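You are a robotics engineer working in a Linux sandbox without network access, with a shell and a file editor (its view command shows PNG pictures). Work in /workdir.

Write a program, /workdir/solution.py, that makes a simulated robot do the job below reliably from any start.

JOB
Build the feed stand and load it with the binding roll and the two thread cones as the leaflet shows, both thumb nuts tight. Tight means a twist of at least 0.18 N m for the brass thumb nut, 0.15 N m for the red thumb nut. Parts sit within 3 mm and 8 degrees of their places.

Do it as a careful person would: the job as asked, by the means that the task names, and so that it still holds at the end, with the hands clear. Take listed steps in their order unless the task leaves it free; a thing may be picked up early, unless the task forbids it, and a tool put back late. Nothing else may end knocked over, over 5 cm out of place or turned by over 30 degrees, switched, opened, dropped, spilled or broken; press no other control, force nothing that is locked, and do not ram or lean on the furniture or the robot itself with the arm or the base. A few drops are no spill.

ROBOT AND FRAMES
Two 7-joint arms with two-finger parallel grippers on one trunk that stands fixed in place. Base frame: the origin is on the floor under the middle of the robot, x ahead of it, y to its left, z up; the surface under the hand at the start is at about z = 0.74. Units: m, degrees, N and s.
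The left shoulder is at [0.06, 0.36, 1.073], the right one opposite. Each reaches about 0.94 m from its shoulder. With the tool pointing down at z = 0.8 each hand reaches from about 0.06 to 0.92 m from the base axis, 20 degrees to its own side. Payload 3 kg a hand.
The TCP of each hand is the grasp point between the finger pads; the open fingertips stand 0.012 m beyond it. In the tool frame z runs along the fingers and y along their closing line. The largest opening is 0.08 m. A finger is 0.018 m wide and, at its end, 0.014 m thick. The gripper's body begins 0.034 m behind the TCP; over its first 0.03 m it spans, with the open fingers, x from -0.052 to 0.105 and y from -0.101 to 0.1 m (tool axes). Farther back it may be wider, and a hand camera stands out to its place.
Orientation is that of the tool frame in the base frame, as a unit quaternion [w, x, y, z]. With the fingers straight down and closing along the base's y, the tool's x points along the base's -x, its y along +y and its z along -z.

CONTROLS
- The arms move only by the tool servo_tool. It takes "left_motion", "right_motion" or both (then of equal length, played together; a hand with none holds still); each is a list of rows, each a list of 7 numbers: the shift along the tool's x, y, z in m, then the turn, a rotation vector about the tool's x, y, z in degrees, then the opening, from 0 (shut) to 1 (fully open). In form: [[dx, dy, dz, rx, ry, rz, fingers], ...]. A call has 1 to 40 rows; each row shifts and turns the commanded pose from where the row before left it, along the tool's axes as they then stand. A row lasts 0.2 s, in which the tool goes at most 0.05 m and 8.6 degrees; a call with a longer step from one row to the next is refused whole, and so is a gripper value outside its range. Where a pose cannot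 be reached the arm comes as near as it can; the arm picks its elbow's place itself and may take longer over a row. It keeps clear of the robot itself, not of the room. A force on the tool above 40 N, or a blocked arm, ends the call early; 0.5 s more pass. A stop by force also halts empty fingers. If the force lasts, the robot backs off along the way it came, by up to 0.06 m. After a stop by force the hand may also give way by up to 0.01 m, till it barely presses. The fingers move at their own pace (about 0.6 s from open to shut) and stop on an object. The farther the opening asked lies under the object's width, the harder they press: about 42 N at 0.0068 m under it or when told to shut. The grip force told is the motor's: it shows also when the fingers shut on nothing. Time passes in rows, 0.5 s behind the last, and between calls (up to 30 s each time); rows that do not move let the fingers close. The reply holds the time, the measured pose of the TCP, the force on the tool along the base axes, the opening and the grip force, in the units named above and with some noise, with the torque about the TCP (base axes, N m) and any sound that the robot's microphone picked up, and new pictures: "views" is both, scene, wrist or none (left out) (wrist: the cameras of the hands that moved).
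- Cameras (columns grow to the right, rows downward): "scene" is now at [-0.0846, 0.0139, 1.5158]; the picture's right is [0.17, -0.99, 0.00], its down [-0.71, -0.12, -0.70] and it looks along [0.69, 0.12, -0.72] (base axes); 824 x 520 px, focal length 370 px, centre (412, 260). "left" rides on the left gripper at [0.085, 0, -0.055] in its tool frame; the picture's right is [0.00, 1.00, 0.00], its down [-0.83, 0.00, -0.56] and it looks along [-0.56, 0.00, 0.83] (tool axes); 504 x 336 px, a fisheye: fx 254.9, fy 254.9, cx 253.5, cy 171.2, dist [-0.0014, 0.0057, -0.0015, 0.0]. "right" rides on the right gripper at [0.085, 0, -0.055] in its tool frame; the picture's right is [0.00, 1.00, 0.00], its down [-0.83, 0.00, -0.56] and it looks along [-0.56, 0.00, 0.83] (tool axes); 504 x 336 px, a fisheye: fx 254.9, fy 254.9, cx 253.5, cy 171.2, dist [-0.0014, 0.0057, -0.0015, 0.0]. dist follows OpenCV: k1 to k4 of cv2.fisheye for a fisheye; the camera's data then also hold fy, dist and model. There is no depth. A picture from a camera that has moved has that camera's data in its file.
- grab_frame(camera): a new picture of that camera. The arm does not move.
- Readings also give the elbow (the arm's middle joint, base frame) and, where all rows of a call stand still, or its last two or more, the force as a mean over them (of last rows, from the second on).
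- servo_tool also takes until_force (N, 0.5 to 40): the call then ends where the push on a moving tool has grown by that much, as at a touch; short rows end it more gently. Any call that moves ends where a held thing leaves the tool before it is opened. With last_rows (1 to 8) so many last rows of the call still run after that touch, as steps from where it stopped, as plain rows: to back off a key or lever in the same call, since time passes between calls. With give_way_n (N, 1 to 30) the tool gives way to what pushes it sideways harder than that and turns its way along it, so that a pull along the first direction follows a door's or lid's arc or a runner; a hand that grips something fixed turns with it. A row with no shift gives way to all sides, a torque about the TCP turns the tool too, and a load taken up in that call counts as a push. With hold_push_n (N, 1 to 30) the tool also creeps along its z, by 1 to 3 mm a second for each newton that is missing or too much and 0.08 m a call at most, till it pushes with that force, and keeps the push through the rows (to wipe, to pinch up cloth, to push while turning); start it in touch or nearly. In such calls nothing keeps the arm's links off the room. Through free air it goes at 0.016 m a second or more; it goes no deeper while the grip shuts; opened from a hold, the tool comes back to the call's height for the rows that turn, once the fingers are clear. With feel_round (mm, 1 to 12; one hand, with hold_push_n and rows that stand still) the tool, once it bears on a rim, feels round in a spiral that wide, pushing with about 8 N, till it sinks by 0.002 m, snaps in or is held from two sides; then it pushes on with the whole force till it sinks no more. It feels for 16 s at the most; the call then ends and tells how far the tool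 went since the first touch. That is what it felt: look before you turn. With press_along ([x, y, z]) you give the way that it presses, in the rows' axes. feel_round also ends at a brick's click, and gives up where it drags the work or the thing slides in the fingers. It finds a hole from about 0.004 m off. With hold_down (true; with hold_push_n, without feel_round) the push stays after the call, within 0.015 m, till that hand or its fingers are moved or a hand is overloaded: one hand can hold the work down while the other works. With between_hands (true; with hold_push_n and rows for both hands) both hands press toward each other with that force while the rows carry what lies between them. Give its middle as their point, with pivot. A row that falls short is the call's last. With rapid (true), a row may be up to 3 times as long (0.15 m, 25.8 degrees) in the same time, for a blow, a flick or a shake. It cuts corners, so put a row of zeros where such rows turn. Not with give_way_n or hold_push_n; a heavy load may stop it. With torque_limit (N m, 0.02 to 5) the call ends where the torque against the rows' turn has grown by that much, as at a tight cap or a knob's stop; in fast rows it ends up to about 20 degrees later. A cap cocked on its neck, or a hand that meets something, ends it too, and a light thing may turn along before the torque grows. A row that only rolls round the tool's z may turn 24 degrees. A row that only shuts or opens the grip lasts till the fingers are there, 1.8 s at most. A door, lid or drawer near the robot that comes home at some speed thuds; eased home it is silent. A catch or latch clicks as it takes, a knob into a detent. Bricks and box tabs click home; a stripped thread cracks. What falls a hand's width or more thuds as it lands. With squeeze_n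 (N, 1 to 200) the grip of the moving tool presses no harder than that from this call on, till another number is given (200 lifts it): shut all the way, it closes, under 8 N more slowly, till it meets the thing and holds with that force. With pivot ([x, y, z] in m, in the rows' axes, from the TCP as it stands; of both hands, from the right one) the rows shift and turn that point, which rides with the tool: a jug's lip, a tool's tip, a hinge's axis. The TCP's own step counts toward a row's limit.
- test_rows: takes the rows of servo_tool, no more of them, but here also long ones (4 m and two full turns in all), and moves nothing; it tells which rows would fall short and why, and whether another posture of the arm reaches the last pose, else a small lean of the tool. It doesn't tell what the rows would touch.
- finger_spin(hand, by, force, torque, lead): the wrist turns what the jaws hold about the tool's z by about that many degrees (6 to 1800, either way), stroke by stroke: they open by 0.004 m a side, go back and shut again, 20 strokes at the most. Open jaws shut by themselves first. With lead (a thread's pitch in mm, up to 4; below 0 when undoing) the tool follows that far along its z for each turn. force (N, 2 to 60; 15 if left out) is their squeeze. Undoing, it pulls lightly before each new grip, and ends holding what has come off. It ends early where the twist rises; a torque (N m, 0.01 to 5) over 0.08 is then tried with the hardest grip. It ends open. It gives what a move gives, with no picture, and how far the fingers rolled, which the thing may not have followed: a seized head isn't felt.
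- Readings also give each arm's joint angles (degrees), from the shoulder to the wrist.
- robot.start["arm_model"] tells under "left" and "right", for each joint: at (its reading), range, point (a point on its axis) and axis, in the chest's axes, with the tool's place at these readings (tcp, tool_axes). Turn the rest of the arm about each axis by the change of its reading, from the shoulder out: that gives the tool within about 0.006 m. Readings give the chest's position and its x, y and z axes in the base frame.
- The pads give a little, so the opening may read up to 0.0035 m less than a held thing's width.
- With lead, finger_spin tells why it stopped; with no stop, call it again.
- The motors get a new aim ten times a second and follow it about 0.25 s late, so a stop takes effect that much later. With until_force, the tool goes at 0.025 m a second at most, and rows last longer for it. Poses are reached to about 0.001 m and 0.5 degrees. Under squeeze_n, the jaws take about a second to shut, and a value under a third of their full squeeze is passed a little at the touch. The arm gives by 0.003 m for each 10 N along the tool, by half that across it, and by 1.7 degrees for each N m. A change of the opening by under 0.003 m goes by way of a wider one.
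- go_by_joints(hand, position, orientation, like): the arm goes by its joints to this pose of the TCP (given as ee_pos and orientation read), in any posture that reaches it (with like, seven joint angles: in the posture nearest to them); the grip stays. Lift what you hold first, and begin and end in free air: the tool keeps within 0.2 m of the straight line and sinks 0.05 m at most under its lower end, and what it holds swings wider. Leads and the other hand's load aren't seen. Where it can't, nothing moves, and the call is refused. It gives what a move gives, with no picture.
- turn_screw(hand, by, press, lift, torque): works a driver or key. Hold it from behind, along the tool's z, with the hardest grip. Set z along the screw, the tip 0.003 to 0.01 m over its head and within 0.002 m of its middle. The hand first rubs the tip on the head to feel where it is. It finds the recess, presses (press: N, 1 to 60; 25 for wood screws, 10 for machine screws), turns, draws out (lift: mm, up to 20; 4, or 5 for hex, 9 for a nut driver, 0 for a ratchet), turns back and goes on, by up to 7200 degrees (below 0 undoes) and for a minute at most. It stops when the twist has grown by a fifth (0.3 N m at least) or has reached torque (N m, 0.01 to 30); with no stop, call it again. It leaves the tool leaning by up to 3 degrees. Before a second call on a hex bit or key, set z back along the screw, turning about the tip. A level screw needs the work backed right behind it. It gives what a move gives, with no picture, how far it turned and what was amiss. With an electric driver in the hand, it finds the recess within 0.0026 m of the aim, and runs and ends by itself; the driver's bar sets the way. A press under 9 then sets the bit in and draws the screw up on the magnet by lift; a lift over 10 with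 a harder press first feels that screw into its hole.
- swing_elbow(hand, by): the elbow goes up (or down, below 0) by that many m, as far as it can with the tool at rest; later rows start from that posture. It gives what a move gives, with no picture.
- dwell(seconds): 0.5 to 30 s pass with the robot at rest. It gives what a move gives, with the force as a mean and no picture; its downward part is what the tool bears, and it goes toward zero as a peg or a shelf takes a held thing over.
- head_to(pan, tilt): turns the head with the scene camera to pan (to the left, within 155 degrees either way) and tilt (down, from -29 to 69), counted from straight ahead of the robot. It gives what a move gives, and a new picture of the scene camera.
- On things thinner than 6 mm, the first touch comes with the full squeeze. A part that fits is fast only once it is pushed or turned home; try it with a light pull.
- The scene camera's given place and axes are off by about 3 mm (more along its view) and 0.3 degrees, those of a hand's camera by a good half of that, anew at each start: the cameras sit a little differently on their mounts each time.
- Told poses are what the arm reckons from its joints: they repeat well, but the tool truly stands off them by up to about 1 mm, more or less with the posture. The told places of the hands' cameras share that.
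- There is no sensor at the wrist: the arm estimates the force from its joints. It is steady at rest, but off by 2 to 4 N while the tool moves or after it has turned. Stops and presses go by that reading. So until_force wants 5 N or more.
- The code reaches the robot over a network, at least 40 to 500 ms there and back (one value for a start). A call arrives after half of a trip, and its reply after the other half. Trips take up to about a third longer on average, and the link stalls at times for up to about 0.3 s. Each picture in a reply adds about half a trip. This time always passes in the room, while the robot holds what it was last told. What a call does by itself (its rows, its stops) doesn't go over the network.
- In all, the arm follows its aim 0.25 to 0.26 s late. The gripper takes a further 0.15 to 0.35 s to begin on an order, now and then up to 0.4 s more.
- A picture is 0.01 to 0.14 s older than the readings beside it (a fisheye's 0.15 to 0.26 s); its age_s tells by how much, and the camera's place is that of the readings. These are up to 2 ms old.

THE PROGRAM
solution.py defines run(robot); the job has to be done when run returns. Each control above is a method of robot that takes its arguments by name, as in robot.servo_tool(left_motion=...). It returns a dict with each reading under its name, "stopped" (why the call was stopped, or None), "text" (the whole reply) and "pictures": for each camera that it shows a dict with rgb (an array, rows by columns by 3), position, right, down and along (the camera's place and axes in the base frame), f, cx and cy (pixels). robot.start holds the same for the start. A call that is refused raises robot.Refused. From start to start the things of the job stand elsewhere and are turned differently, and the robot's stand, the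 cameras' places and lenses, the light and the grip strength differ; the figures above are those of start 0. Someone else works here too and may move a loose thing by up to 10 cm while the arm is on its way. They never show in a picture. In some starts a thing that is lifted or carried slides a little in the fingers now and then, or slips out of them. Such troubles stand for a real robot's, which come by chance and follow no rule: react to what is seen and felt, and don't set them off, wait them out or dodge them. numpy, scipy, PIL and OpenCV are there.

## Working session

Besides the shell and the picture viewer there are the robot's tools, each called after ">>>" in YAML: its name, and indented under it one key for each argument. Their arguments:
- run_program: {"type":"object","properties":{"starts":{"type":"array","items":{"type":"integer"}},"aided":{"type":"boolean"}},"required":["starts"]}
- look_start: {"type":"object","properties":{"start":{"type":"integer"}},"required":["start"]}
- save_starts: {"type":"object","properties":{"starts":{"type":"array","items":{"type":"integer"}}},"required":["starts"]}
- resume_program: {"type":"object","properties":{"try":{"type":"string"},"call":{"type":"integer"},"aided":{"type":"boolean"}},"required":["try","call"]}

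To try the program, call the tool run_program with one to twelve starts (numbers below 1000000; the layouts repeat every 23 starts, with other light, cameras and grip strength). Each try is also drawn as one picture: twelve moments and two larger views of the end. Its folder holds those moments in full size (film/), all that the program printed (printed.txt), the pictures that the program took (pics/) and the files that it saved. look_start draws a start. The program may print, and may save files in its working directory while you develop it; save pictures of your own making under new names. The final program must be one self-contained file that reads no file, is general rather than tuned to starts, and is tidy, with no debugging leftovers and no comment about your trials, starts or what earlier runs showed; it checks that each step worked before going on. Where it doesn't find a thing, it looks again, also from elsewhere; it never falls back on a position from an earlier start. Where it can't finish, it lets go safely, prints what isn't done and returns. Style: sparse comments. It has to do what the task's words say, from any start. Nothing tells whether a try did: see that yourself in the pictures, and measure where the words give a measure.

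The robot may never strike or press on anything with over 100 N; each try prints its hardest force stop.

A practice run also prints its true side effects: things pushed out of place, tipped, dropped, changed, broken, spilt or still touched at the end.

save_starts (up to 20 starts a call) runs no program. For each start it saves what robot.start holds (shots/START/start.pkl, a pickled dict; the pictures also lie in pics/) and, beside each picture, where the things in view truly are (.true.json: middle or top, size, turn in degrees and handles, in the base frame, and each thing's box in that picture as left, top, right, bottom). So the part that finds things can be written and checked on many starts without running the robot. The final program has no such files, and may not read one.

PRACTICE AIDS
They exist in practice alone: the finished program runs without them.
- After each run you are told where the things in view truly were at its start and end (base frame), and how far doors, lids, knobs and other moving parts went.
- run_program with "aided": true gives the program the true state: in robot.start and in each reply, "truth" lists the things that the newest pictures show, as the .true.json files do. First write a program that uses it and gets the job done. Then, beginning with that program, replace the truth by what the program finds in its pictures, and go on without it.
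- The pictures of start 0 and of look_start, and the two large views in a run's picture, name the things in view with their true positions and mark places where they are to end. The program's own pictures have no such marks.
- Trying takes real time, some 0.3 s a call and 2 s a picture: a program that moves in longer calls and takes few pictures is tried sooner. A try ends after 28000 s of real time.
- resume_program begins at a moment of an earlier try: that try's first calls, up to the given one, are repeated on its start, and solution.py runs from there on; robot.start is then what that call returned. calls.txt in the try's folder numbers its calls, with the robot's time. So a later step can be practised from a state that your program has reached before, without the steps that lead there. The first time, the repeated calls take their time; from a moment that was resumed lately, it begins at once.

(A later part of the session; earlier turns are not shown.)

>>> run_program:
  starts: [5]
  aided: true

```text
start 5: the program crashed; ended at 787 s after 183 calls; force stops 0; side effects: none; picture: runs/020_start5/film.png
truly, at the start (base frame, m): red felt washer middle [0.72, 0.292, 0.763], turned -90.0 degrees; white reel flange middle [0.804, 0.483, 0.759], turned 92.0 degrees; small binding roll middle [0.875, 0.341, 0.764], turned 8.0 degrees; yellow reel flange middle [0.601, 0.445, 0.76], turned -132.0 degrees; brake spring middle [0.653, 0.322, 0.769], turned -90.0 degrees; green guide roller middle [0.593, 0.295, 0.776], turned -90.0 degrees; spool pin middle [0.593, -0.155, 0.794], turned -90.0 degrees; spool plate middle [0.835, -0.168, 0.765], turned -90.0 degrees; orange foam pad middle [0.747, -0.168, 0.765], turned -90.0 degrees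; cone holder middle [0.567, -0.264, 0.772], turned -157.0 degrees; small black thread cone middle [0.698, -0.357, 0.797], turned -143.0 degrees; spool pin middle [0.593, -0.207, 0.794], turned -90.0 degrees; spool plate middle [0.835, -0.256, 0.765], turned -90.0 degrees; orange foam pad middle [0.747, -0.256, 0.765], turned -90.0 degrees; cone holder middle [0.644, -0.158, 0.772], turned 37.0 degrees; small red thread cone middle [0.79, -0.368, 0.797], turned -110.0 degrees
truly, at the end (base frame, m): red felt washer middle [0.72, 0.292, 0.763], turned -90.0 degrees; white reel flange middle [0.804, 0.483, 0.759], turned 93.0 degrees; small binding roll middle [0.875, 0.341, 0.764], turned 8.0 degrees; yellow reel flange middle [0.601, 0.445, 0.76], turned -132.0 degrees; brake spring middle [0.653, 0.322, 0.769], turned -90.0 degrees; green guide roller middle [0.644, 0.091, 0.81], turned -105.0 degrees; spool pin middle [0.593, -0.155, 0.794], turned -90.0 degrees; spool plate middle [0.835, -0.168, 0.765], turned -90.0 degrees; orange foam pad middle [0.747, -0.168, 0.765], turned -90.0 degrees; cone holder middle [0.567, -0.264, 0.772], turned -157.0 degrees; small black thread cone middle [0.698, -0.357, 0.797], turned -143.0 degrees; spool pin middle [0.593, -0.207, 0.794], turned -90.0 degrees; spool plate middle [0.835, -0.256, 0.765], turned -90.0 degrees; orange foam pad middle [0.747, -0.256, 0.765], turned -90.0 degrees; cone holder middle [0.644, -0.158, 0.772], turned 37.0 degrees; small red thread cone middle [0.79, -0.368, 0.797], turned -110.0 degrees
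the commanded pose is now the measured one.
Trying again: the left arm was stopped: stopped in row 10 (left hand): the arm was blocked; the commanded pose is now the measured one.
Trying again: the left arm was stopped: stopped in row 10 (left hand): the arm was blocked (forearm on something outside); the commanded pose is now the measured one.
Trying again: the left arm was stopped: stopped in row 10 (left hand): the arm was blocked (forearm on something outside); the commanded pose is now the measured one.
Trying again: the left arm was stopped: stopped in row 10 (left hand): the arm was blocked (forearm on something outside); the commanded pose is now the measured one.
Trying again: the left arm was stopped: stopped in row 10 (left hand): the arm was blocked (forearm on something outside); the commanded pose is now the measured one.
Trying again: the left arm was stopped: stopped in row 10 (left hand): the arm was blocked; the commanded pose is now the measured one.
Trying again: the left arm was stopped: stopped in row 10 (left hand): the arm was blocked (forearm on something outside); the commanded pose is now the measured one.
Trying again: the left arm was stopped: stopped in row 9 (left hand): the arm was blocked (forearm on something outside); the commanded pose is now the measured one.
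Trying again: the left arm was stopped: stopped in row 9 (left hand): the arm was blocked (forearm on something outside); the commanded pose is now the measured one.
Stopped: the roller could not be fitted. Not fitted: roller, washer, white flange, roll, yellow flange, spring, brass nut, pin, pin, plate, plate, pad, pad, holder, holder, black cone, red cone, mast, guide, red nut.
Traceback (most recent call last):
  File "solution.py", line 1574, in run
    job.build()
    ~~~~~~~~~^^
  File "solution.py", line 1499, in build
    arm.move(raised(arm.tool, max(0, 1020 - arm.tool[2, 3])), arm.rest)
    ~~~~~~~~^^^^^^^^^^^^^^^^^^^^^^^^^^^^^^^^^^^^^^^^^^^^^^^^^^^^^^^^^^^
  File "solution.py", line 866, in move
    raise Trouble(f'the {self.side} arm was stopped: {self.reply["stopped"]}')
<run_path>.Trouble: the left arm was stopped: stopped in row 4 (left hand): the arm was blocked (forearm on something outside); the commanded pose is now the measured one
```

```bash
cd /workdir; cut -c1-200 runs/020_start5/log.txt | head -60; wc -l src/*
```

```text
   3     8 base [698.4, 61.2, 751.3] [0.0, -0.0, 0.1] 0.76
  13    46 calibrated left [696.2, 60.3, 751.3] [-0.0, 0.02, 0.08] mount [-0.5, -0.9, -1.4] [0.23, -0.03, -0.02] 0.79
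  23    85 calibrated right [696.0, 60.4, 751.7] [-0.08, 0.05, -0.04] mount [-0.7, 1.1, 3.4] [0.06, 0.05, 0.19] 0.76
  23    85 found yellow flange 0.88 [601.4, 445.0, 751.5] t0 False
  23    85 found white flange 0.87 [804.7, 483.3, 751.5] t0 False
  23    85 found roll 0.97 [876.2, 341.2, 751.2] t0 False
  23    85 found red cone 0.94 [790.7, -367.9, 753.5] t1 False
  23    85 found pad 0.97 [747.6, -168.1, 761.0] t0 True
  23    85 found pad 0.96 [747.6, -256.0, 760.9] t0 True
  23    85 found washer 1.12 [720.9, 292.2, 760.2] t0 True
  23    85 found plate 0.77 [836.1, -167.7, 760.2] t0 True
  23    85 found plate 0.71 [836.3, -256.4, 759.9] t0 True
  23    85 found mast 0.8 [845.4, -337.6, 752.2] t0 True
  23    85 found black cone 0.89 [699.0, -357.6, 752.7] t0 False
  23    85 found roller 0.86 [593.8, 295.2, 760.4] t0 True
  23    85 found guide 0.93 [863.8, 181.9, 762.3] t0 True
  23    85 found holder 0.76 [644.0, -158.5, 752.1] t0 False
  23    85 found holder 0.73 [569.2, -263.1, 751.6] t5 False
  23    85 found brass nut 0.95 [772.8, 360.1, 752.0] t0 False
  23    85 found red nut 0.99 [600.9, -388.6, 747.1] t37 False
  23    85 found pin 0.87 [593.7, -155.0, 751.6] t0 True
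  23    85 found pin 0.85 [593.6, -207.0, 751.6] t0 True
  23    85 found spring 0.72 [653.8, 322.1, 760.6] t0 True
  23    85 PLAN roller roller left cost 0.9 pitch 0 from [594.0, 295.0, 760.0] 
  24   104   inspect roller [0.1, -0.4, -0.4] [0.0, 0.0, 0.0] score 0.77 share 0.63 TRUE-est [-0.9, 0.3, 1.0] tilt 0
  25   108   inspect roller [-0.1, 0.3, 0.6] [-0.1, 0.0, 0.0] score 0.63 share 0.57 TRUE-est [-0.8, -0.1, 0.4] tilt 0
  28   113   grip w 15.2 (16.0) F [-1.3, 1.0, 1.7] 17.6
  30   119   hold firm [-0.2, 0.1, -0.1] [-0.0, -0.0, 0.0] slid [-1.7, 0.9, 0.8] [-0.3, 0.0, -0.1] [0.65, 0.72] TRUE-est [-0.6, -0.4, 0.6] tilt 1
  30   119   host base [0.1, -0.3, -0.6] [0.0, -0.0, 0.2] share 0.75 at [696.1, 60.2, 751.2] t0.1
  32   124   entry left 5.6 F [1.9, -0.9, 0.1] z 819.8 stop
  33   127   hold firm [-0.1, -0.0, -0.1] [0.0, -0.1, 0.0] slid [2.6, 0.1, 0.9] [-0.1, 27.1, -0.0] [0.47, 0.69] TRUE-est [-0.9, 0.4, 0.5] tilt 1
  33   127   host base [0.0, -0.2, 0.1] [-0.0, -0.0, 0.0] share 0.73 at [696.2, 60.0, 751.3] t0.1
  34   130   hold firm [-0.1, -0.0, 0.1] [0.0, -0.0, 0.0] slid [-1.1, -0.3, 0.7] [0.2, -1.1, 0.0] [0.71, 0.71] TRUE-est [4.2, 1.1, 0.9] tilt 27
  34   130   host base [-0.6, 0.5, 0.1] [0.0, -0.0, 0.0] share 0.78 at [695.6, 60.5, 751.4] t0.1
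  36   134   entry left 2.0 F [3.3, -2.0, 2.1] z 815.6 
  38   137   down left 30.9 F [3.3, -1.3, -0.7] z 814.0 stop
  41   143   onpost roller [-0.1, -0.2, 1.9] t0.1 score 0.31 share 0.13 TRUE-est [4.8, 0.9, 29.7] tilt 22
  41   143 TROUBLE the roller does not sit in its place
  46   162 found roller 0.0
  50   182 found roller 0.0
  55   205 found roller 0.0
  61   237 found roller 0.0
  62   247 STOPPED stopped in row 9 (left hand): the arm was blocked (forearm on something outside); the commanded pose is now the measured one [440.2, 367.6, 1093.5]
  62   247 TROUBLE the left arm was stopped: stopped in row 9 (left hand): the arm was blocked (forearm on something outside); the commanded pose is now the measured one
  65   258 found roller 0.0
  69   281 found roller 0.0
  70   290 STOPPED stopped in row 10 (left hand): the arm was blocked (forearm on something outside); the commanded pose is now the measured one [454.7, 364.1, 1090.8]
  70   290 TROUBLE the left arm was stopped: stopped in row 10 (left hand): the arm was blocked (forearm on something outside); the commanded pose is now the measured one
  75   305 found roller 0.0
  79   327 found roller 0.0
  80   336 STOPPED stopped in row 10 (left hand): the arm was blocked (forearm on something outside); the commanded pose is now the measured one [467.9, 356.9, 1089.1]
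  80   336 TROUBLE the left arm was stopped: stopped in row 10 (left hand): the arm was blocked (forearm on something outside); the commanded pose is now the measured one
  85   352 found roller 0.0
  89   373 found roller 0.0
  90   383 STOPPED stopped in row 9 (left hand): the arm was blocked (forearm on something outside); the commanded pose is now the measured one [480.9, 352.0, 1085.4]
  90   383 TROUBLE the left arm was stopped: stopped in row 9 (left hand): the arm was blocked (forearm on something outside); the commanded pose is now the measured one
  95   398 found roller 0.0
  99   420 found roller 0.0
 100   428 STOPPED stopped in row 10 (left hand): the arm was blocked; the commanded pose is now the measured one [460.3, 360.1, 1089.5]
 100   428 TROUBLE the left arm was stopped: stopped in row 10 (left hand): the arm was blocked; the commanded pose is now the measured one
   90 src/a_geometry.py
  211 src/b_shapes.py
  223 src/c_vision.py
  228 src/d_bench.py
  129 src/e_arm.py
  252 src/f_plan.py
  141 src/g_eyes.py
  223 src/h_job.py
 1497 total
```

View /workdir/runs/020_start5/film.png

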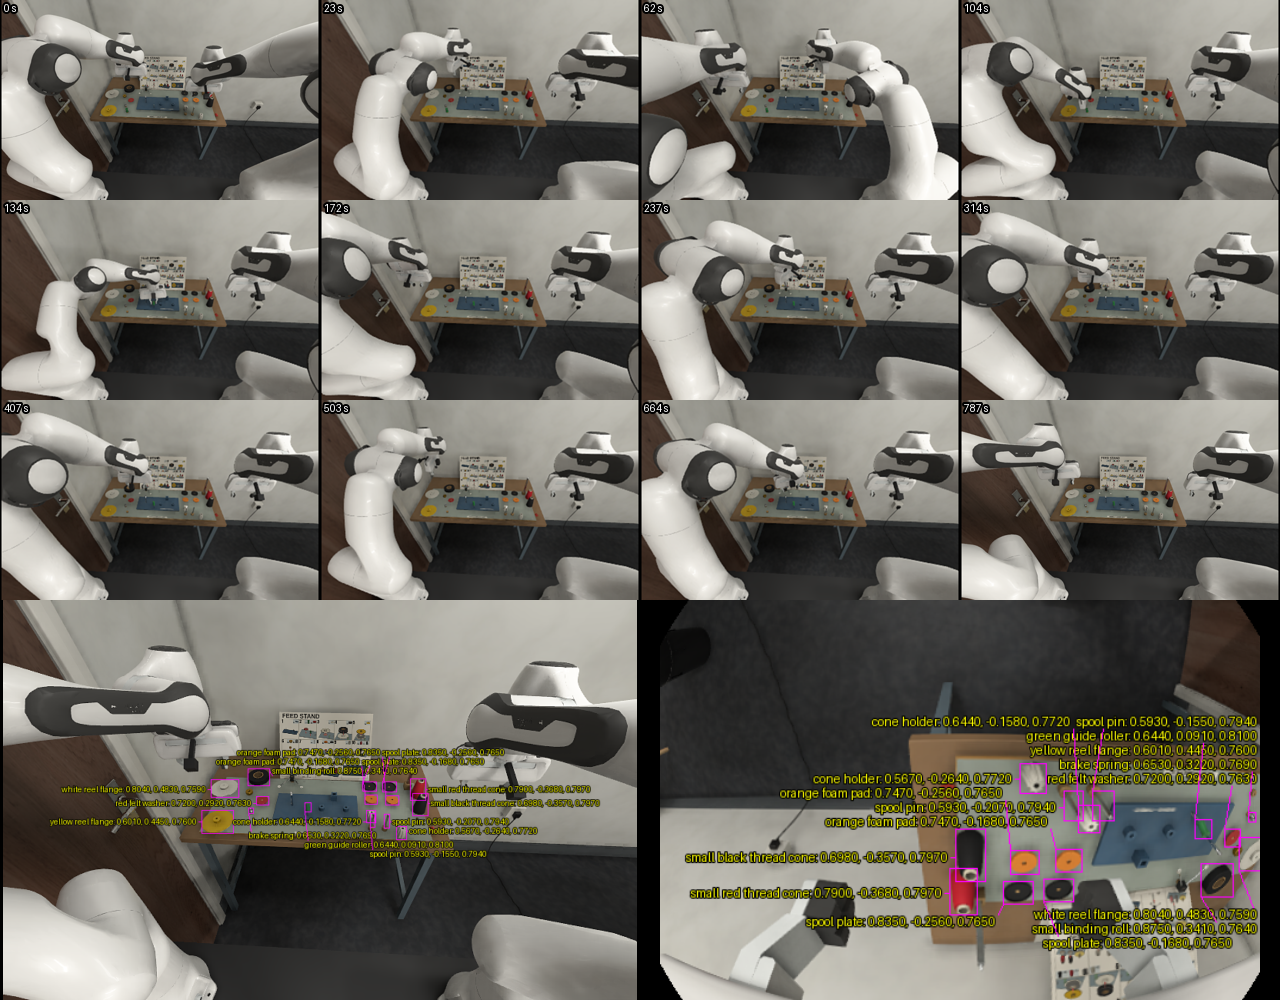

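```bash
cd /workdir && ls && wc -l src/* dev/*.py | tail -50
```

```text
build.py
dev
pics
runs
shots
solution.py
src
start0
    90 src/a_geometry.py
   211 src/b_shapes.py
   223 src/c_vision.py
   228 src/d_bench.py
   129 src/e_arm.py
   252 src/f_plan.py
   141 src/g_eyes.py
   223 src/h_job.py
    43 dev/bundle.py
    39 dev/col.py
    74 dev/devlog.py
    15 dev/ds.py
    94 dev/exp009.py
    53 dev/exp016.py
    53 dev/geo.py
    48 dev/lib.py
    17 dev/m1.py
    38 dev/m2.py
    51 dev/m3.py
    38 dev/m4.py
    23 dev/m5.py
    54 dev/meas.py
    37 dev/motion.py
    31 dev/nut1.py
    13 dev/nut2.py
     5 dev/t1.py
    11 dev/t10.py
     8 dev/t10s.py
     9 dev/t11.py
    13 dev/t12.py
    13 dev/t13.py
    16 dev/t14.py
     5 dev/t15.py
    13 dev/t16.py
    16 dev/t17.py
     4 dev/t18.py
    40 dev/t19.py
    13 dev/t2.py
    17 dev/t20.py
    18 dev/t21.py
    14 dev/t22.py
    16 dev/t23.py
    12 dev/t3.py
    14 dev/t4.py
    25 dev/t5.py
     6 dev/t6.py
    13 dev/t7.py
    13 dev/t8.py
     8 dev/t9.py
  2540 total
```

```bash
cd /workdir && cat src/a_geometry.py src/b_shapes.py src/c_vision.py
```

```text
"""Builds the feed stand from the kit on the table. Lengths are in mm and angles in degrees."""
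from collections import namedtuple
from contextlib import contextmanager

import cv2
import numpy as np
from scipy.spatial.transform import Rotation

UP = np.array([0., 0., 1.])
DOWN = np.diag([-1., 1., -1.])
inverse = np.linalg.inv


# ---------------------------------------------------------------- geometry

def turn(x=0., y=0., z=0.):
    return Rotation.from_rotvec([x, y, z], degrees=True).as_matrix()


def pose(place=(0, 0, 0), axes=np.eye(3)):
    T = np.eye(4)
    T[:3, :3], T[:3, 3] = axes, place
    return T


def apply(T, points):
    return np.asarray(points, float) @ T[:3, :3].T + T[:3, 3]


def shifted(T, by):
    return pose(T[:3, 3] + by, T[:3, :3])


def raised(T, by):
    return shifted(T, by * UP)


def spun(T, by):
    return T @ pose(axes=turn(z=by))


def unit(v):
    return v / np.maximum(np.linalg.norm(v, axis=-1, keepdims=True), 1e-9)


def dot(a, b):
    return (a * b).sum(-1)


def angle(a, b):
    return np.degrees(np.arccos(np.clip(dot(a, b), -1, 1)))


def swing(a, b):
    """Rotation vector of the shortest turn from direction a to direction b."""
    return unit(np.cross(a, b) + [1e-7, 0, 0]) * angle(a, b)


def tilt(T):
    return angle(T[:3, 2], UP)


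def heading(v):
    return np.degrees(np.arctan2(v[1], v[0]))


def apart(a, b):
    return np.hypot(a[0] - b[0], a[1] - b[1])


def grid(*axes):
    return np.stack(np.meshgrid(*axes, indexing='ij'), -1).reshape(-1, len(axes))


def ramp(x, zero, one):
    return np.clip((x - zero) / (one - zero), 0, 1)


def hidden(points, eye, columns):
    """Which points lie behind upright cylinders (x, y, radius, bottom, top), seen from the eye."""
    if not len(columns):
        return np.zeros(len(points), bool)
    ray = (eye - points)[:, None]
    rise = np.where(abs(ray[..., 2]) < 1e-3, 1e-3, ray[..., 2])
    a, b = ((columns[:, k] - points[:, None, 2]) / rise for k in (3, 4))
    first, last = np.maximum(np.minimum(a, b), 0), np.minimum(np.maximum(a, b), 1)
    to, flat = columns[:, :2] - points[:, None, :2], ray[..., :2]
    along = np.clip(dot(to, flat) / (dot(flat, flat) + 1e-9), first, last)
    return ((first < last) & (np.linalg.norm(to - along[..., None] * flat, axis=2) < columns[:, 2])).any(1)


# ---------------------------------------------------------------- shapes

RED, ORANGE, YELLOW, GREEN, BLUE, WOOD, BLACK, WHITE, GREY, MAT, ANY = range(11)


class Shape:
    """A body of turned and square pieces, with its origin in the middle of its foot.

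    edges: place, direction, normals of the two faces, rounding, colour. skin: place, normal, colour.
    """

    def __init__(self):
        self.edges, self.skin = np.zeros((0, 14)), np.zeros((0, 7))
        self.walls, self.slabs = [], np.zeros((0, 5))
        self.round = True

    def _add(self, name, vectors, *numbers):
        rows = np.hstack(np.broadcast_arrays(*vectors))
        setattr(self, name, np.vstack([getattr(self, name), np.c_[rows, np.tile(numbers, (len(rows), 1))]]))

    def turned(self, colour, *profile, at=(0, 0)):
        """Adds a piece by its profile of (radius, height, rounding), from the top outward and down."""
        rounding = [(*corner, 0)[2] for corner in profile]
        profile, centre = np.array([corner[:2] for corner in profile], float), np.r_[at, 0]
        steps = np.diff(profile, axis=0)
        normals = unit(np.c_[-steps[:, 1], steps[:, 0]])

        def spokes(count):
            a = (np.arange(count) + 0.5) * 2 * np.pi / count
            return np.c_[np.cos(a), np.sin(a), 0 * a]

        for k, (r, z) in enumerate(profile[1:-1]):
            out = spokes(int(np.clip(3 * r + 0.5, 20, 72)))
            faces = [out * n[0] + UP * n[1] for n in normals[k:k + 2]]
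            self._add('edges', [centre + out * r + UP * z, np.cross(UP, out), *faces], rounding[k + 1], colour)
        for a, b, n in zip(profile, profile[1:], normals):
            length = np.linalg.norm(b - a)
            if n[0] > -0.5 and length > 2.5:
                for r, z in np.linspace(a, b, int(length / 20) + 3)[1:-1]:
                    out = spokes(12)
                    self._add('skin', [centre + out * r + UP * z, out * n[0] + UP * n[1]], colour)
            if n[0] > 0.5:
                if length > 5:
                    self.walls.append((centre, a, b, n, colour))
                cuts = np.linspace(a, b, int(length / 22) + 2)
                for top, foot in zip(cuts, cuts[1:]):
                    self.slabs = np.vstack([self.slabs, [*at, max(top[0], foot[0]), foot[1], top[1]]])
        self.round &= not any(at)
        return self

    def square(self, colour, width, length, foot, top, rounding=0, at=(0, 0), hole=False):
        centre, half, e = np.r_[at, (foot + top) / 2], np.array([width, length, top - foot]) / 2, np.eye(3)
        for k in range(3):
            i, j = (k + 1) % 3, (k + 2) % 3
            run = np.linspace(-0.85, 0.85, int(np.clip(half[k] / 2, 6, 36)))[:, None] * e[k]
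            for a, b in grid([-1, 1], [-1, 1]):
                place, faces = centre + half * (run + a * e[i] + b * e[j]), [a * e[i], b * e[j]]
                if not hole:
                    self._add('edges', [place, e[k], *faces], rounding, colour)
                elif faces[0][2] + faces[1][2] > 0:
                    self._add('edges', [place, e[k], UP, UP - sum(faces)], rounding, colour)
            if not hole and min(half[i], half[j]) * 15 > max(half[i], half[j]):
                spots = grid(*[np.linspace(-0.6, 0.6, int(np.clip(half[m] / 15, 2, 6))) for m in (i, j)]) @ e[[i, j]]
                for a in (-1, 1):
                    self._add('skin', [centre + half * (spots + a * e[k]), a * e[k]], colour)
        if not hole and width < 50:
            cuts = np.linspace(foot, top, int((top - foot) / 22) + 2)
            self.slabs = np.vstack([self.slabs] + [[*at, width / 2, a, b] for a, b in zip(cuts, cuts[1:])])
        self.round = False
        return self

    def outline(self, eye):
        """Edges seen from the eye: place, direction, outward side (zero for a crease), colour."""
        place, run, one, two, rounding, colour = np.split(self.edges, [3, 6, 9, 12, 13], axis=1)
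        sight = unit(eye - place)
        front = np.c_[dot(one, sight), dot(two, sight)] > 0.02
        across, crease = unit(np.cross(run, sight)), front.all(1, keepdims=True)
        out = across * np.sign(dot(across, one + two))[:, None] * ~crease
        place = place + rounding * (out + crease * unit(one + two) - (one + two) / (1 + dot(one, two))[:, None])
        found = [np.hstack([place, run, out, colour])[front.any(1)]]
        for centre, a, b, n, colour in self.walls:
            to = eye - centre
            reach = (a[0] - n[1] / n[0] * (to[2] - a[1])) / max(np.hypot(*to[:2]), 1e-6)
            if abs(reach) < 0.95:
                for side in np.arctan2(to[1], to[0]) + np.array([-1, 1]) * np.arccos(reach):
                    out = np.array([np.cos(side), np.sin(side), 0])
                    ends = [centre + out * r + UP * z for r, z in (a, b)]
                    line = np.linspace(*ends, int(np.clip(abs(a[1] - b[1]) / 2.5 + 0.1, 5, 24)) + 2)[1:-1]
                    rest = np.r_[unit(ends[0] - ends[1]), out * n[0] + UP * n[1], colour]
                    found.append(np.c_[line, np.tile(rest, (len(line), 1))])
        return self._unhidden(np.vstack(found), eye)

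    def surface(self, eye):
        return self._unhidden(self.skin[dot(self.skin[:, 3:6], unit(eye - self.skin[:, :3])) > 0.25], eye)

    def _unhidden(self, rows, eye):
        lifted = rows[:, :3] + 1.5 * unit(eye - rows[:, :3])
        return rows[~hidden(lifted, eye, self.cores)]

    def __add__(self, other):
        both = Shape()
        for name in ('edges', 'skin', 'slabs'):
            setattr(both, name, np.vstack([getattr(self, name), getattr(other, name)]))
        both.walls, both.round = self.walls + other.walls, self.round and other.round
        return both

    def columns(self, T):
        """Upright cylinders that enclose the body at this pose."""
        s, c = np.sin(np.radians(tilt(T))), abs(T[2, 2])
        half, r = (self.slabs[:, 4] - self.slabs[:, 3]) / 2, self.slabs[:, 2]
        middle = apply(T, np.c_[self.slabs[:, :2], self.slabs[:, 3] + half])
        rise = r * s + half * c
        return np.c_[middle[:, :2], np.hypot(r, half * s), middle[:, 2] - rise, middle[:, 2] + rise]

    def distance(self, points):
        x, y, r, foot, top = self.slabs.T
        beside = np.hypot(points[:, :1] - x, points[:, 1:2] - y) - r
        beyond = np.maximum(points[:, 2:] - top, foot - points[:, 2:])
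        return np.hypot(np.maximum(beside, 0), np.maximum(beyond, 0)).min(1)

    @property
    def cores(self):
        return self.slabs * [1, 1, 0.85, 1, 1] - [0, 0, 0.5, 0, 0.5]

    @property
    def height(self):
        return self.edges[:, 2].max()

    @property
    def radius(self):
        return np.hypot(*self.edges[:, :2].T).max()

    @property
    def taper(self):
        return max([np.degrees(np.arcsin(n[1])) for _, a, b, n, _ in self.walls if a[1] - b[1] > 30], default=0)

    def rested(self, place, axes, level):
        """The pose with its middle over a place and its lowest point on a level."""
        T = pose(np.r_[place[:2], 0] - axes[:, 2] * self.height / 2, axes)
        return raised(T, level - apply(T, self.edges[:, :3])[:, 2].min())


def ring(colour, hole, radius, height, rounding):
    return Shape().turned(colour, (hole, height - 2), (hole, height), (radius, height, rounding), (radius, 0, rounding),
                          (hole, 0), (hole, 2))


def nut(colour, hole, flat, radius, height):
    bevel = radius - flat
    return Shape().turned(colour, (hole, height - 2), (hole, height), (flat, height), (radius, height - bevel),
                          (radius, bevel), (flat, 0), (hole, 0), (hole, 2))


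def flange(colour, hub, flat, height):
    return Shape().turned(colour, (4.4, height - 2), (4.4, height), (flat, height), (hub, height - hub + flat), (hub, 3),
                          (60, 3, 0.6), (60, 0, 0.6), (4.4, 0))


def cone(colour):
    return (Shape().turned(colour, (12, 84), (14.5, 84), (17.5, 80), (26, 8), (22, 3))
            .turned(ANY, (10, 88), (10, 90), (12, 90), (12.5, 84)).turned(ANY, (22, 3), (22, 0), (19, 0), (19, 2)))


def guide():
    shape = Shape().square(BLACK, 20, 20, 0, 22, 0.8).turned(BLACK, (3.3, 20), (3.3, 22), (10, 22))
    for eye in ((-64, -49), (-64, 49)):
        shape.turned(WHITE, (2.5, 12), (2.5, 14), (6, 14), (6, 11), (2.5, 11), at=eye)
        shape.slabs = np.vstack([shape.slabs] + [[*np.multiply(eye, k), 2, 11, 14] for k in np.arange(0.2, 0.9, 0.09)])
    return shape


def base():
    shape = Shape().square(BLUE, 149.8, 340.1, 0, 12.1, 3)
    for at, radius, bright, top in ((SPINDLE, 4, 70, 86.1), (ROLLER_PIN, 3.05, 45.5, 47)):
        shape.turned(ANY, (0, top), (radius, top, 1.2), (radius, bright), (0, bright), at=at)
        shape.turned(BLUE, (radius, bright - 2), (radius, 12), at=at)
    for at in SOCKETS:
        shape.turned(BLUE, (3.95, 28), (3.95, 29.6, 0.3), (11.75, 29.6, 0.75), (11.75, 12), at=at)
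    shape.square(BLUE, 24.25, 24.25, 12, 42, 0.35, MAST_SOCKET)
    return shape.square(BLUE, 12.9, 12.9, 12, 42, 0.3, MAST_SOCKET, hole=True)


SPINDLE, ROLLER_PIN, MAST_SOCKET = (-0.1, 100), (-56.2, 29.9), (45.85, -71.35)
SOCKETS = [(-18.4, -22.5), (-18.4, -120.65)]

SHAPES = {
    'base': base(),
    'mat': Shape().square(MAT, 336, 878, 11, 12),
    'peg': Shape().turned(WOOD, (0, 0), (7.5, 0), (7.5, -9), (0, -9)),
    'cup': Shape().turned(WOOD, (4.3, 14), (4.3, 16), (10.3, 16), (10.3, 0), (0, 0)),
    'block': Shape().square(WOOD, 26, 26, 0, 28),
    'yellow flange': flange(YELLOW, 15, 14, 17),
    'white flange': flange(WHITE, 19, 17, 15),
    'roll': (Shape().turned(BLACK, (23, 25), (48, 25, 2), (48, 0, 2), (23, 0))
             .turned(WOOD, (20, 22), (20, 25), (23, 25), (30, 25))),
    'red cone': cone(RED),
    'black cone': cone(BLACK),
    'pad': ring(ORANGE, 4.4, 25.3, 8, 1.2),
    'washer': ring(RED, 4.4, 25, 4, 0.8),
    'plate': Shape().turned(BLACK, (4.4, 1), (4.4, 3), (28, 3), (28, 8), (30, 8, 0.5), (30, 0, 0.8), (4.4, 0)),
    'roller': Shape().turned(GREEN, (3.4, 28), (3.4, 30), (11, 30, 0.5), (11, 28, 0.5), (8, 28), (8, 2),
                             (11, 2, 0.5), (11, 0, 0.5), (3.4, 0)),
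    'holder': Shape().turned(WHITE, (4.4, 38), (4.4, 40), (11.5, 40), (12.8, 37), (16.8, 0), (4.4, 0), (4.4, 2)),
    'brass nut': nut(YELLOW, 4.2, 14, 15.5, 14),
    'red nut': nut(RED, 3.2, 11.3, 12.5, 12),
    'guide': guide(),
    'mast': Shape().square(ANY, 12, 12, 0, 168, 0.5).turned(ANY, (0, 180.5), (3, 180.5, 1), (3, 168)),
    'pin': Shape().turned(ANY, (0, 84), (4, 84, 1.2), (4, 0, 1.2), (0, 0)),
    'spring': ring(ANY, 5.5, 8, 16, 0.8),
}

# ---------------------------------------------------------------- pictures

TABLE_TOP, MAT_TOP = 740, 752


def hand_pieces(opening):
    """Corners of the fingers and the palm in the tool frame."""
    finger = np.array([(0, 12), (14, 12), (0, -6), (16, -6), (12, -34), (29, -24), (29, -34)], float)
    fingers = [np.array([(x, side * (opening / 2 + y), z) for y, z in finger for x in (-9.5, 9.5)]) for side in (-1, 1)]
    return fingers + [grid([-23, 23], [y, y + 17], [-34, -50]) for y in range(-102, 102, 17)]


def sample(image, pixels):
    flat = pixels.reshape(-1, pixels.shape[-2], 2).astype(np.float32)
    found = cv2.remap(image, flat[..., 0], flat[..., 1], cv2.INTER_LINEAR)
    return found.reshape(pixels.shape[:-1] + image.shape[2:])


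class View:
    """A picture of a hand's camera, with its colours taken relative to the mat."""

    def __init__(self, picture, tool, opening, mount, mat_colour=None):
        u, _, v = np.linalg.svd(np.array([picture[k] for k in ('right', 'down', 'along')], float).T)
        self.told = pose(1000 * np.array(picture['position']), u @ v)
        self.mount, self.tool = mount, tool
        self.focal, self.lens = np.array([picture['f'], picture['fy']]), picture['dist']
        self.centre = np.array([picture['cx'], picture['cy']]) - 0.5
        rgb = np.asarray(picture['rgb'], np.float32)
        self.clear = np.zeros(rgb.shape[:2], np.float32)
        cv2.circle(self.clear, self.centre.astype(int).tolist(), 272, 1, -1)
        self.clear[:3] = self.clear[-3:] = self.clear[:, :3] = self.clear[:, -3:] = 0
        for corners in hand_pieces(opening):
            hull = cv2.convexHull(self.project(apply(tool, corners)).astype(np.int32))
            cv2.fillConvexPoly(self.clear, hull, 0)
            cv2.polylines(self.clear, [hull], True, 0, 5)
        logs = np.log(cv2.GaussianBlur(rgb, (0, 0), 0.8) + 8)
        self.mat_colour = self._mat_colour(logs, mat_colour)
        self.image = (cv2.GaussianBlur(rgb, (0, 0), 0.6) + 8) * np.exp(-self.mat_colour)
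        self.colours = self._classes(logs - self.mat_colour)

    @property
    def camera(self):
        return self.told @ self.mount

    @property
    def eye(self):
        return self.camera[:3, 3]

    def project(self, points):
        camera = self.camera
        q = (points - camera[:3, 3]) @ camera[:3, :3]
        r = np.hypot(q[..., 0], q[..., 1]) + 1e-9
        a = np.arctan2(r, q[..., 2])
        bent = a * np.polyval([*self.lens[::-1], 1], a * a)
        return self.centre + self.focal * q[..., :2] * (bent / r)[..., None]

    def rays(self):
        """Directions of every other pixel, in the camera's axes."""
        rows, columns = (np.arange(0.5, n, 2) for n in self.clear.shape)
        bent = (np.stack(np.meshgrid(columns, rows), -1) - self.centre) / self.focal
        a = np.linalg.norm(bent, axis=2, keepdims=True)
        return np.dstack([unit(bent) * np.sin(a), np.cos(a)])

    def slopes(self, points):
        """Pixels of the points, and how they move with each coordinate."""
        pixels = self.project(points[:, None] + 0.1 * np.eye(4, 3, -1))
        return pixels[:, 0], 10 * (pixels[:, 1:] - pixels[:, :1])

    def shows(self, points):
        return sample(self.clear, self.project(points)) > 0.9

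    def _mat_colour(self, logs, before):
        spots = grid(np.arange(560, 870, 8.), np.arange(-340, 450, 8.), [MAT_TOP])
        spots = spots[self.shows(spots)]
        if len(spots) < 50:
            return before if before is not None else np.median(logs.reshape(-1, 3), 0)
        seen = sample(logs, self.project(spots))
        colour = np.median(seen, 0) if before is None else before
        for _ in range(3):
            off = seen - colour
            alike = (np.ptp(off, axis=1) < 0.07) & (abs(off[:, 1]) < 0.45)
            if alike.sum() > 30:
                colour = np.median(seen[alike], 0)
        return colour

    def _classes(self, logs):
        red, blue, light = logs[..., 0] - logs[..., 1], logs[..., 2] - logs[..., 1], logs.max(2)

        def near(r, b, reach):
            return ramp(np.hypot(red - r, blue - b), 1.25 * reach, 0.75 * reach)

        grey = near(0.02, 0.03, 0.16)
        plain = (near(0, 0, 0.07) * (abs(light) < 0.4) * self.clear).astype(np.float32)
        around = cv2.blur(plain * light, (71, 71)) / (cv2.blur(plain, (71, 71)) + 0.03)
        mat = near(0, 0, 0.11) * ramp(abs(light - around), 0.35, 0.15)
        blue_base, wood = near(-0.21, 0.25, 0.17), near(0.23, -0.23, 0.17)
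        maps = [ramp(red, 0.5, 0.7) * ramp(blue, -0.45, -0.3),
                near(0.52, -0.7, 0.25),
                ramp(blue, -0.45, -0.65) * ramp(red + 0.5 * blue, 0.15, 0.0),
                ramp(red, -0.2, -0.35) * ramp(blue, -0.05, -0.2),
                blue_base,
                wood,
                ramp(light, -0.5, -0.75) * near(0.02, 0.05, 0.3),
                grey * ramp(light - around + 3 * red, 0.1, 0.3),
                near(0.02, 0.05, 0.2) * (1 - mat),
                mat,
                np.full_like(red, 0.5)]
        return np.vstack(maps).astype(np.float32)

    def colour(self, pixels, classes):
        """How well the pixels match their colour classes."""
        rows = np.clip(pixels[..., 1], 0, len(self.clear) - 1) + classes * len(self.clear)
        return sample(self.colours, np.stack([pixels[..., 0], rows], -1))

    def features(self, shape, T, others, kind='outline'):
        """The shape's outline or surface points that this picture shows, in the base frame."""
        rows = getattr(shape, kind)(apply(inverse(T), self.eye))
        count = len(rows)
        rows[:, :3] = apply(T, rows[:, :3])
        for k in range(3, rows.shape[1] - 1, 3):
            rows[:, k:k + 3] = rows[:, k:k + 3] @ T[:3, :3].T
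        if count:
            rows = rows[self.shows(rows[:, :3]) & ~hidden(rows[:, :3], self.eye, others)]
        return rows, len(rows) / max(count, 1)


def edge_frames(view, rows):
    """Pixels, slopes and image normals of outline points, and which of them border the body."""
    pixels, slopes = view.slopes(rows[:, :3])
    run = unit(np.einsum('ni,nij->nj', rows[:, 3:6], slopes))
    normals = run[:, ::-1] * [1, -1]
    outward = dot(normals, np.einsum('ni,nij->nj', rows[:, 6:9], slopes))
    return pixels, slopes, normals * np.where(outward < 0, -1, 1)[:, None], outward != 0


def likeness(shape, T, views, others, shifts=np.zeros((1, 3))):
    """How well the shape matches the pictures at each shift of its pose, from 0 to about 1."""
    total, weight = np.zeros(len(shifts)), 0.1
    for view in views:
        rows, share = view.features(shape, T, others)
        if share < 0.2 or len(rows) < 8:
            continue
        rows = rows[::len(rows) // 100 + 1]
        pixels, slopes, normals, rim = edge_frames(view, rows)
        pixels = pixels + np.einsum('si,nij->snj', shifts, slopes)
        inner, outer = pixels - 1.5 * normals, pixels + 1.5 * normals
        step = np.linalg.norm(np.sqrt(sample(view.image, inner)) - np.sqrt(sample(view.image, outer)), axis=2)
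        step = ramp(step, 0.03, 0.2)
        border = np.where(rows[:, 9] == ANY, 0.7 * step, view.colour(inner, rows[:, 9]) - view.colour(outer, rows[:, 9]))
        skin, _ = view.features(shape, T, others, 'surface')
        skin, filled = skin[skin[:, 6] != ANY], step
        if len(skin):
            pixels, slopes = view.slopes(skin[:, :3])
            filled = view.colour(pixels + np.einsum('si,nij->snj', shifts, slopes), skin[:, 6])
        score = step.mean(1) + (border * rim).sum(1) / max(rim.sum(), 1) + filled.mean(1)
        trust = share * min(1, 250 / np.linalg.norm(T[:3, 3] - view.eye))
        total, weight = total + trust * score / 2.5, weight + trust
    return total / weight


def search(shape, T, views, others, shifts):
    scores = likeness(shape, T, views, others, shifts)
    return scores.max(), shifted(T, shifts[scores.argmax()])


def edge_offsets(view, rows, window):
    """How far the nearest fitting edge lies from each outline point, in pixels along its normal."""
    pixels, slopes, normals, rim = edge_frames(view, rows)
    steps = np.arange(-window - 2, window + 2.01, 0.5)
    line = pixels[:, None] + steps[:, None] * normals[:, None]
    aside = (normals[:, ::-1] * [1, -1])[:, None]
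    profile = sum(sample(view.image, line + k * aside) for k in (-1, 0, 1)) / 3
    slope = np.linalg.norm(profile[:, 4:-2] - profile[:, 2:-4], axis=2)
    own = view.colour(line, rows[:, 9:])
    inner, outer = own[:, :-6], own[:, 6:]
    fitting = 0.15 + np.where(rim[:, None], inner * (1 - 0.7 * outer), inner * outer)
    steps = steps[3:-3]
    peaks = np.zeros(slope.shape, bool)
    peaks[:, 1:-1] = (slope[:, 1:-1] >= slope[:, 2:]) & (slope[:, 1:-1] > slope[:, :-2])
    contrast = slope / np.sqrt(profile[:, 3:-3].mean(2) + 0.01) / 2
    best = (peaks * np.sqrt(contrast) * fitting * np.exp(-(steps / window) ** 2)).argmax(1).clip(1, len(steps) - 2)
    n = np.arange(len(rows))
    before, peak, after = (slope[n, best + k] for k in (-1, 0, 1))
    offsets = steps[best] + (0.25 * (before - after) / np.minimum(before - 2 * peak + after, -1e-6)).clip(-0.5, 0.5)
    weights = peaks[n, best] * ramp(contrast[n, best], 0.012, 0.06) * ramp(fitting[n, best], 0.1, 0.5) * np.where(rim, 1, 0.5)
    return offsets, weights, np.einsum('nij,nj->ni', slopes, normals)


def refine(shape, T, views, others, spread, about=None, mount=None, windows=(4, 3, 2, 2, 1.5)):
    """Fits the pose to the edges in the pictures, and with it the camera's mount if one is given.

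    spread: how far the pose may be off along and round the axes of the frame `about`.
    Also gives the share of edges that fit.
    """
    about = pose(apply(T, UP * shape.height / 2)) if about is None else about
    spread = np.r_[spread, [1.5, 1.5, 2, 0.25, 0.25, 0.25] if mount is not None else []]
    prior, moved, share = np.diag(1 / np.maximum(spread, 1e-3) ** 2), np.zeros(len(spread)), 0
    for window in windows:
        found = []
        for view in views:
            rows, _ = view.features(shape, T, others)
            if len(rows) >= 8:
                offsets, weights, by_place = edge_offsets(view, rows, window)
                frames = [(about, 1)] + [(view.camera, -1)] * (mount is not None)
                found.append(np.column_stack([offsets, weights] + [
                    sign * by @ frame[:3, :3] for frame, sign in frames
                    for by in (by_place, np.radians(np.cross(rows[:, :3] - frame[:3, 3], by_place)))]))
        if not found:
            return T, 0
        offsets, weights, by = np.split(np.vstack(found), [1, 2], axis=1)
        change = np.zeros(len(spread))
        for _ in range(6):
            misses = offsets - by @ change[:, None]
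            trust = weights / (1 + (misses / (0.25 * window)) ** 2)
            change = np.linalg.solve(by.T @ (trust * by) + prior, (by.T @ (trust * offsets))[:, 0] - prior @ moved)
        share = np.mean((abs(misses) < 0.8) & (weights > 0.1))
        moved += change
        T = about @ pose(change[:3], turn(*change[3:6])) @ inverse(about) @ T
        about = shifted(about, about[:3, :3] @ change[:3])
        if mount is not None:
            mount[:] = mount @ pose(change[6:9], turn(*change[9:]))
    return T, share
```

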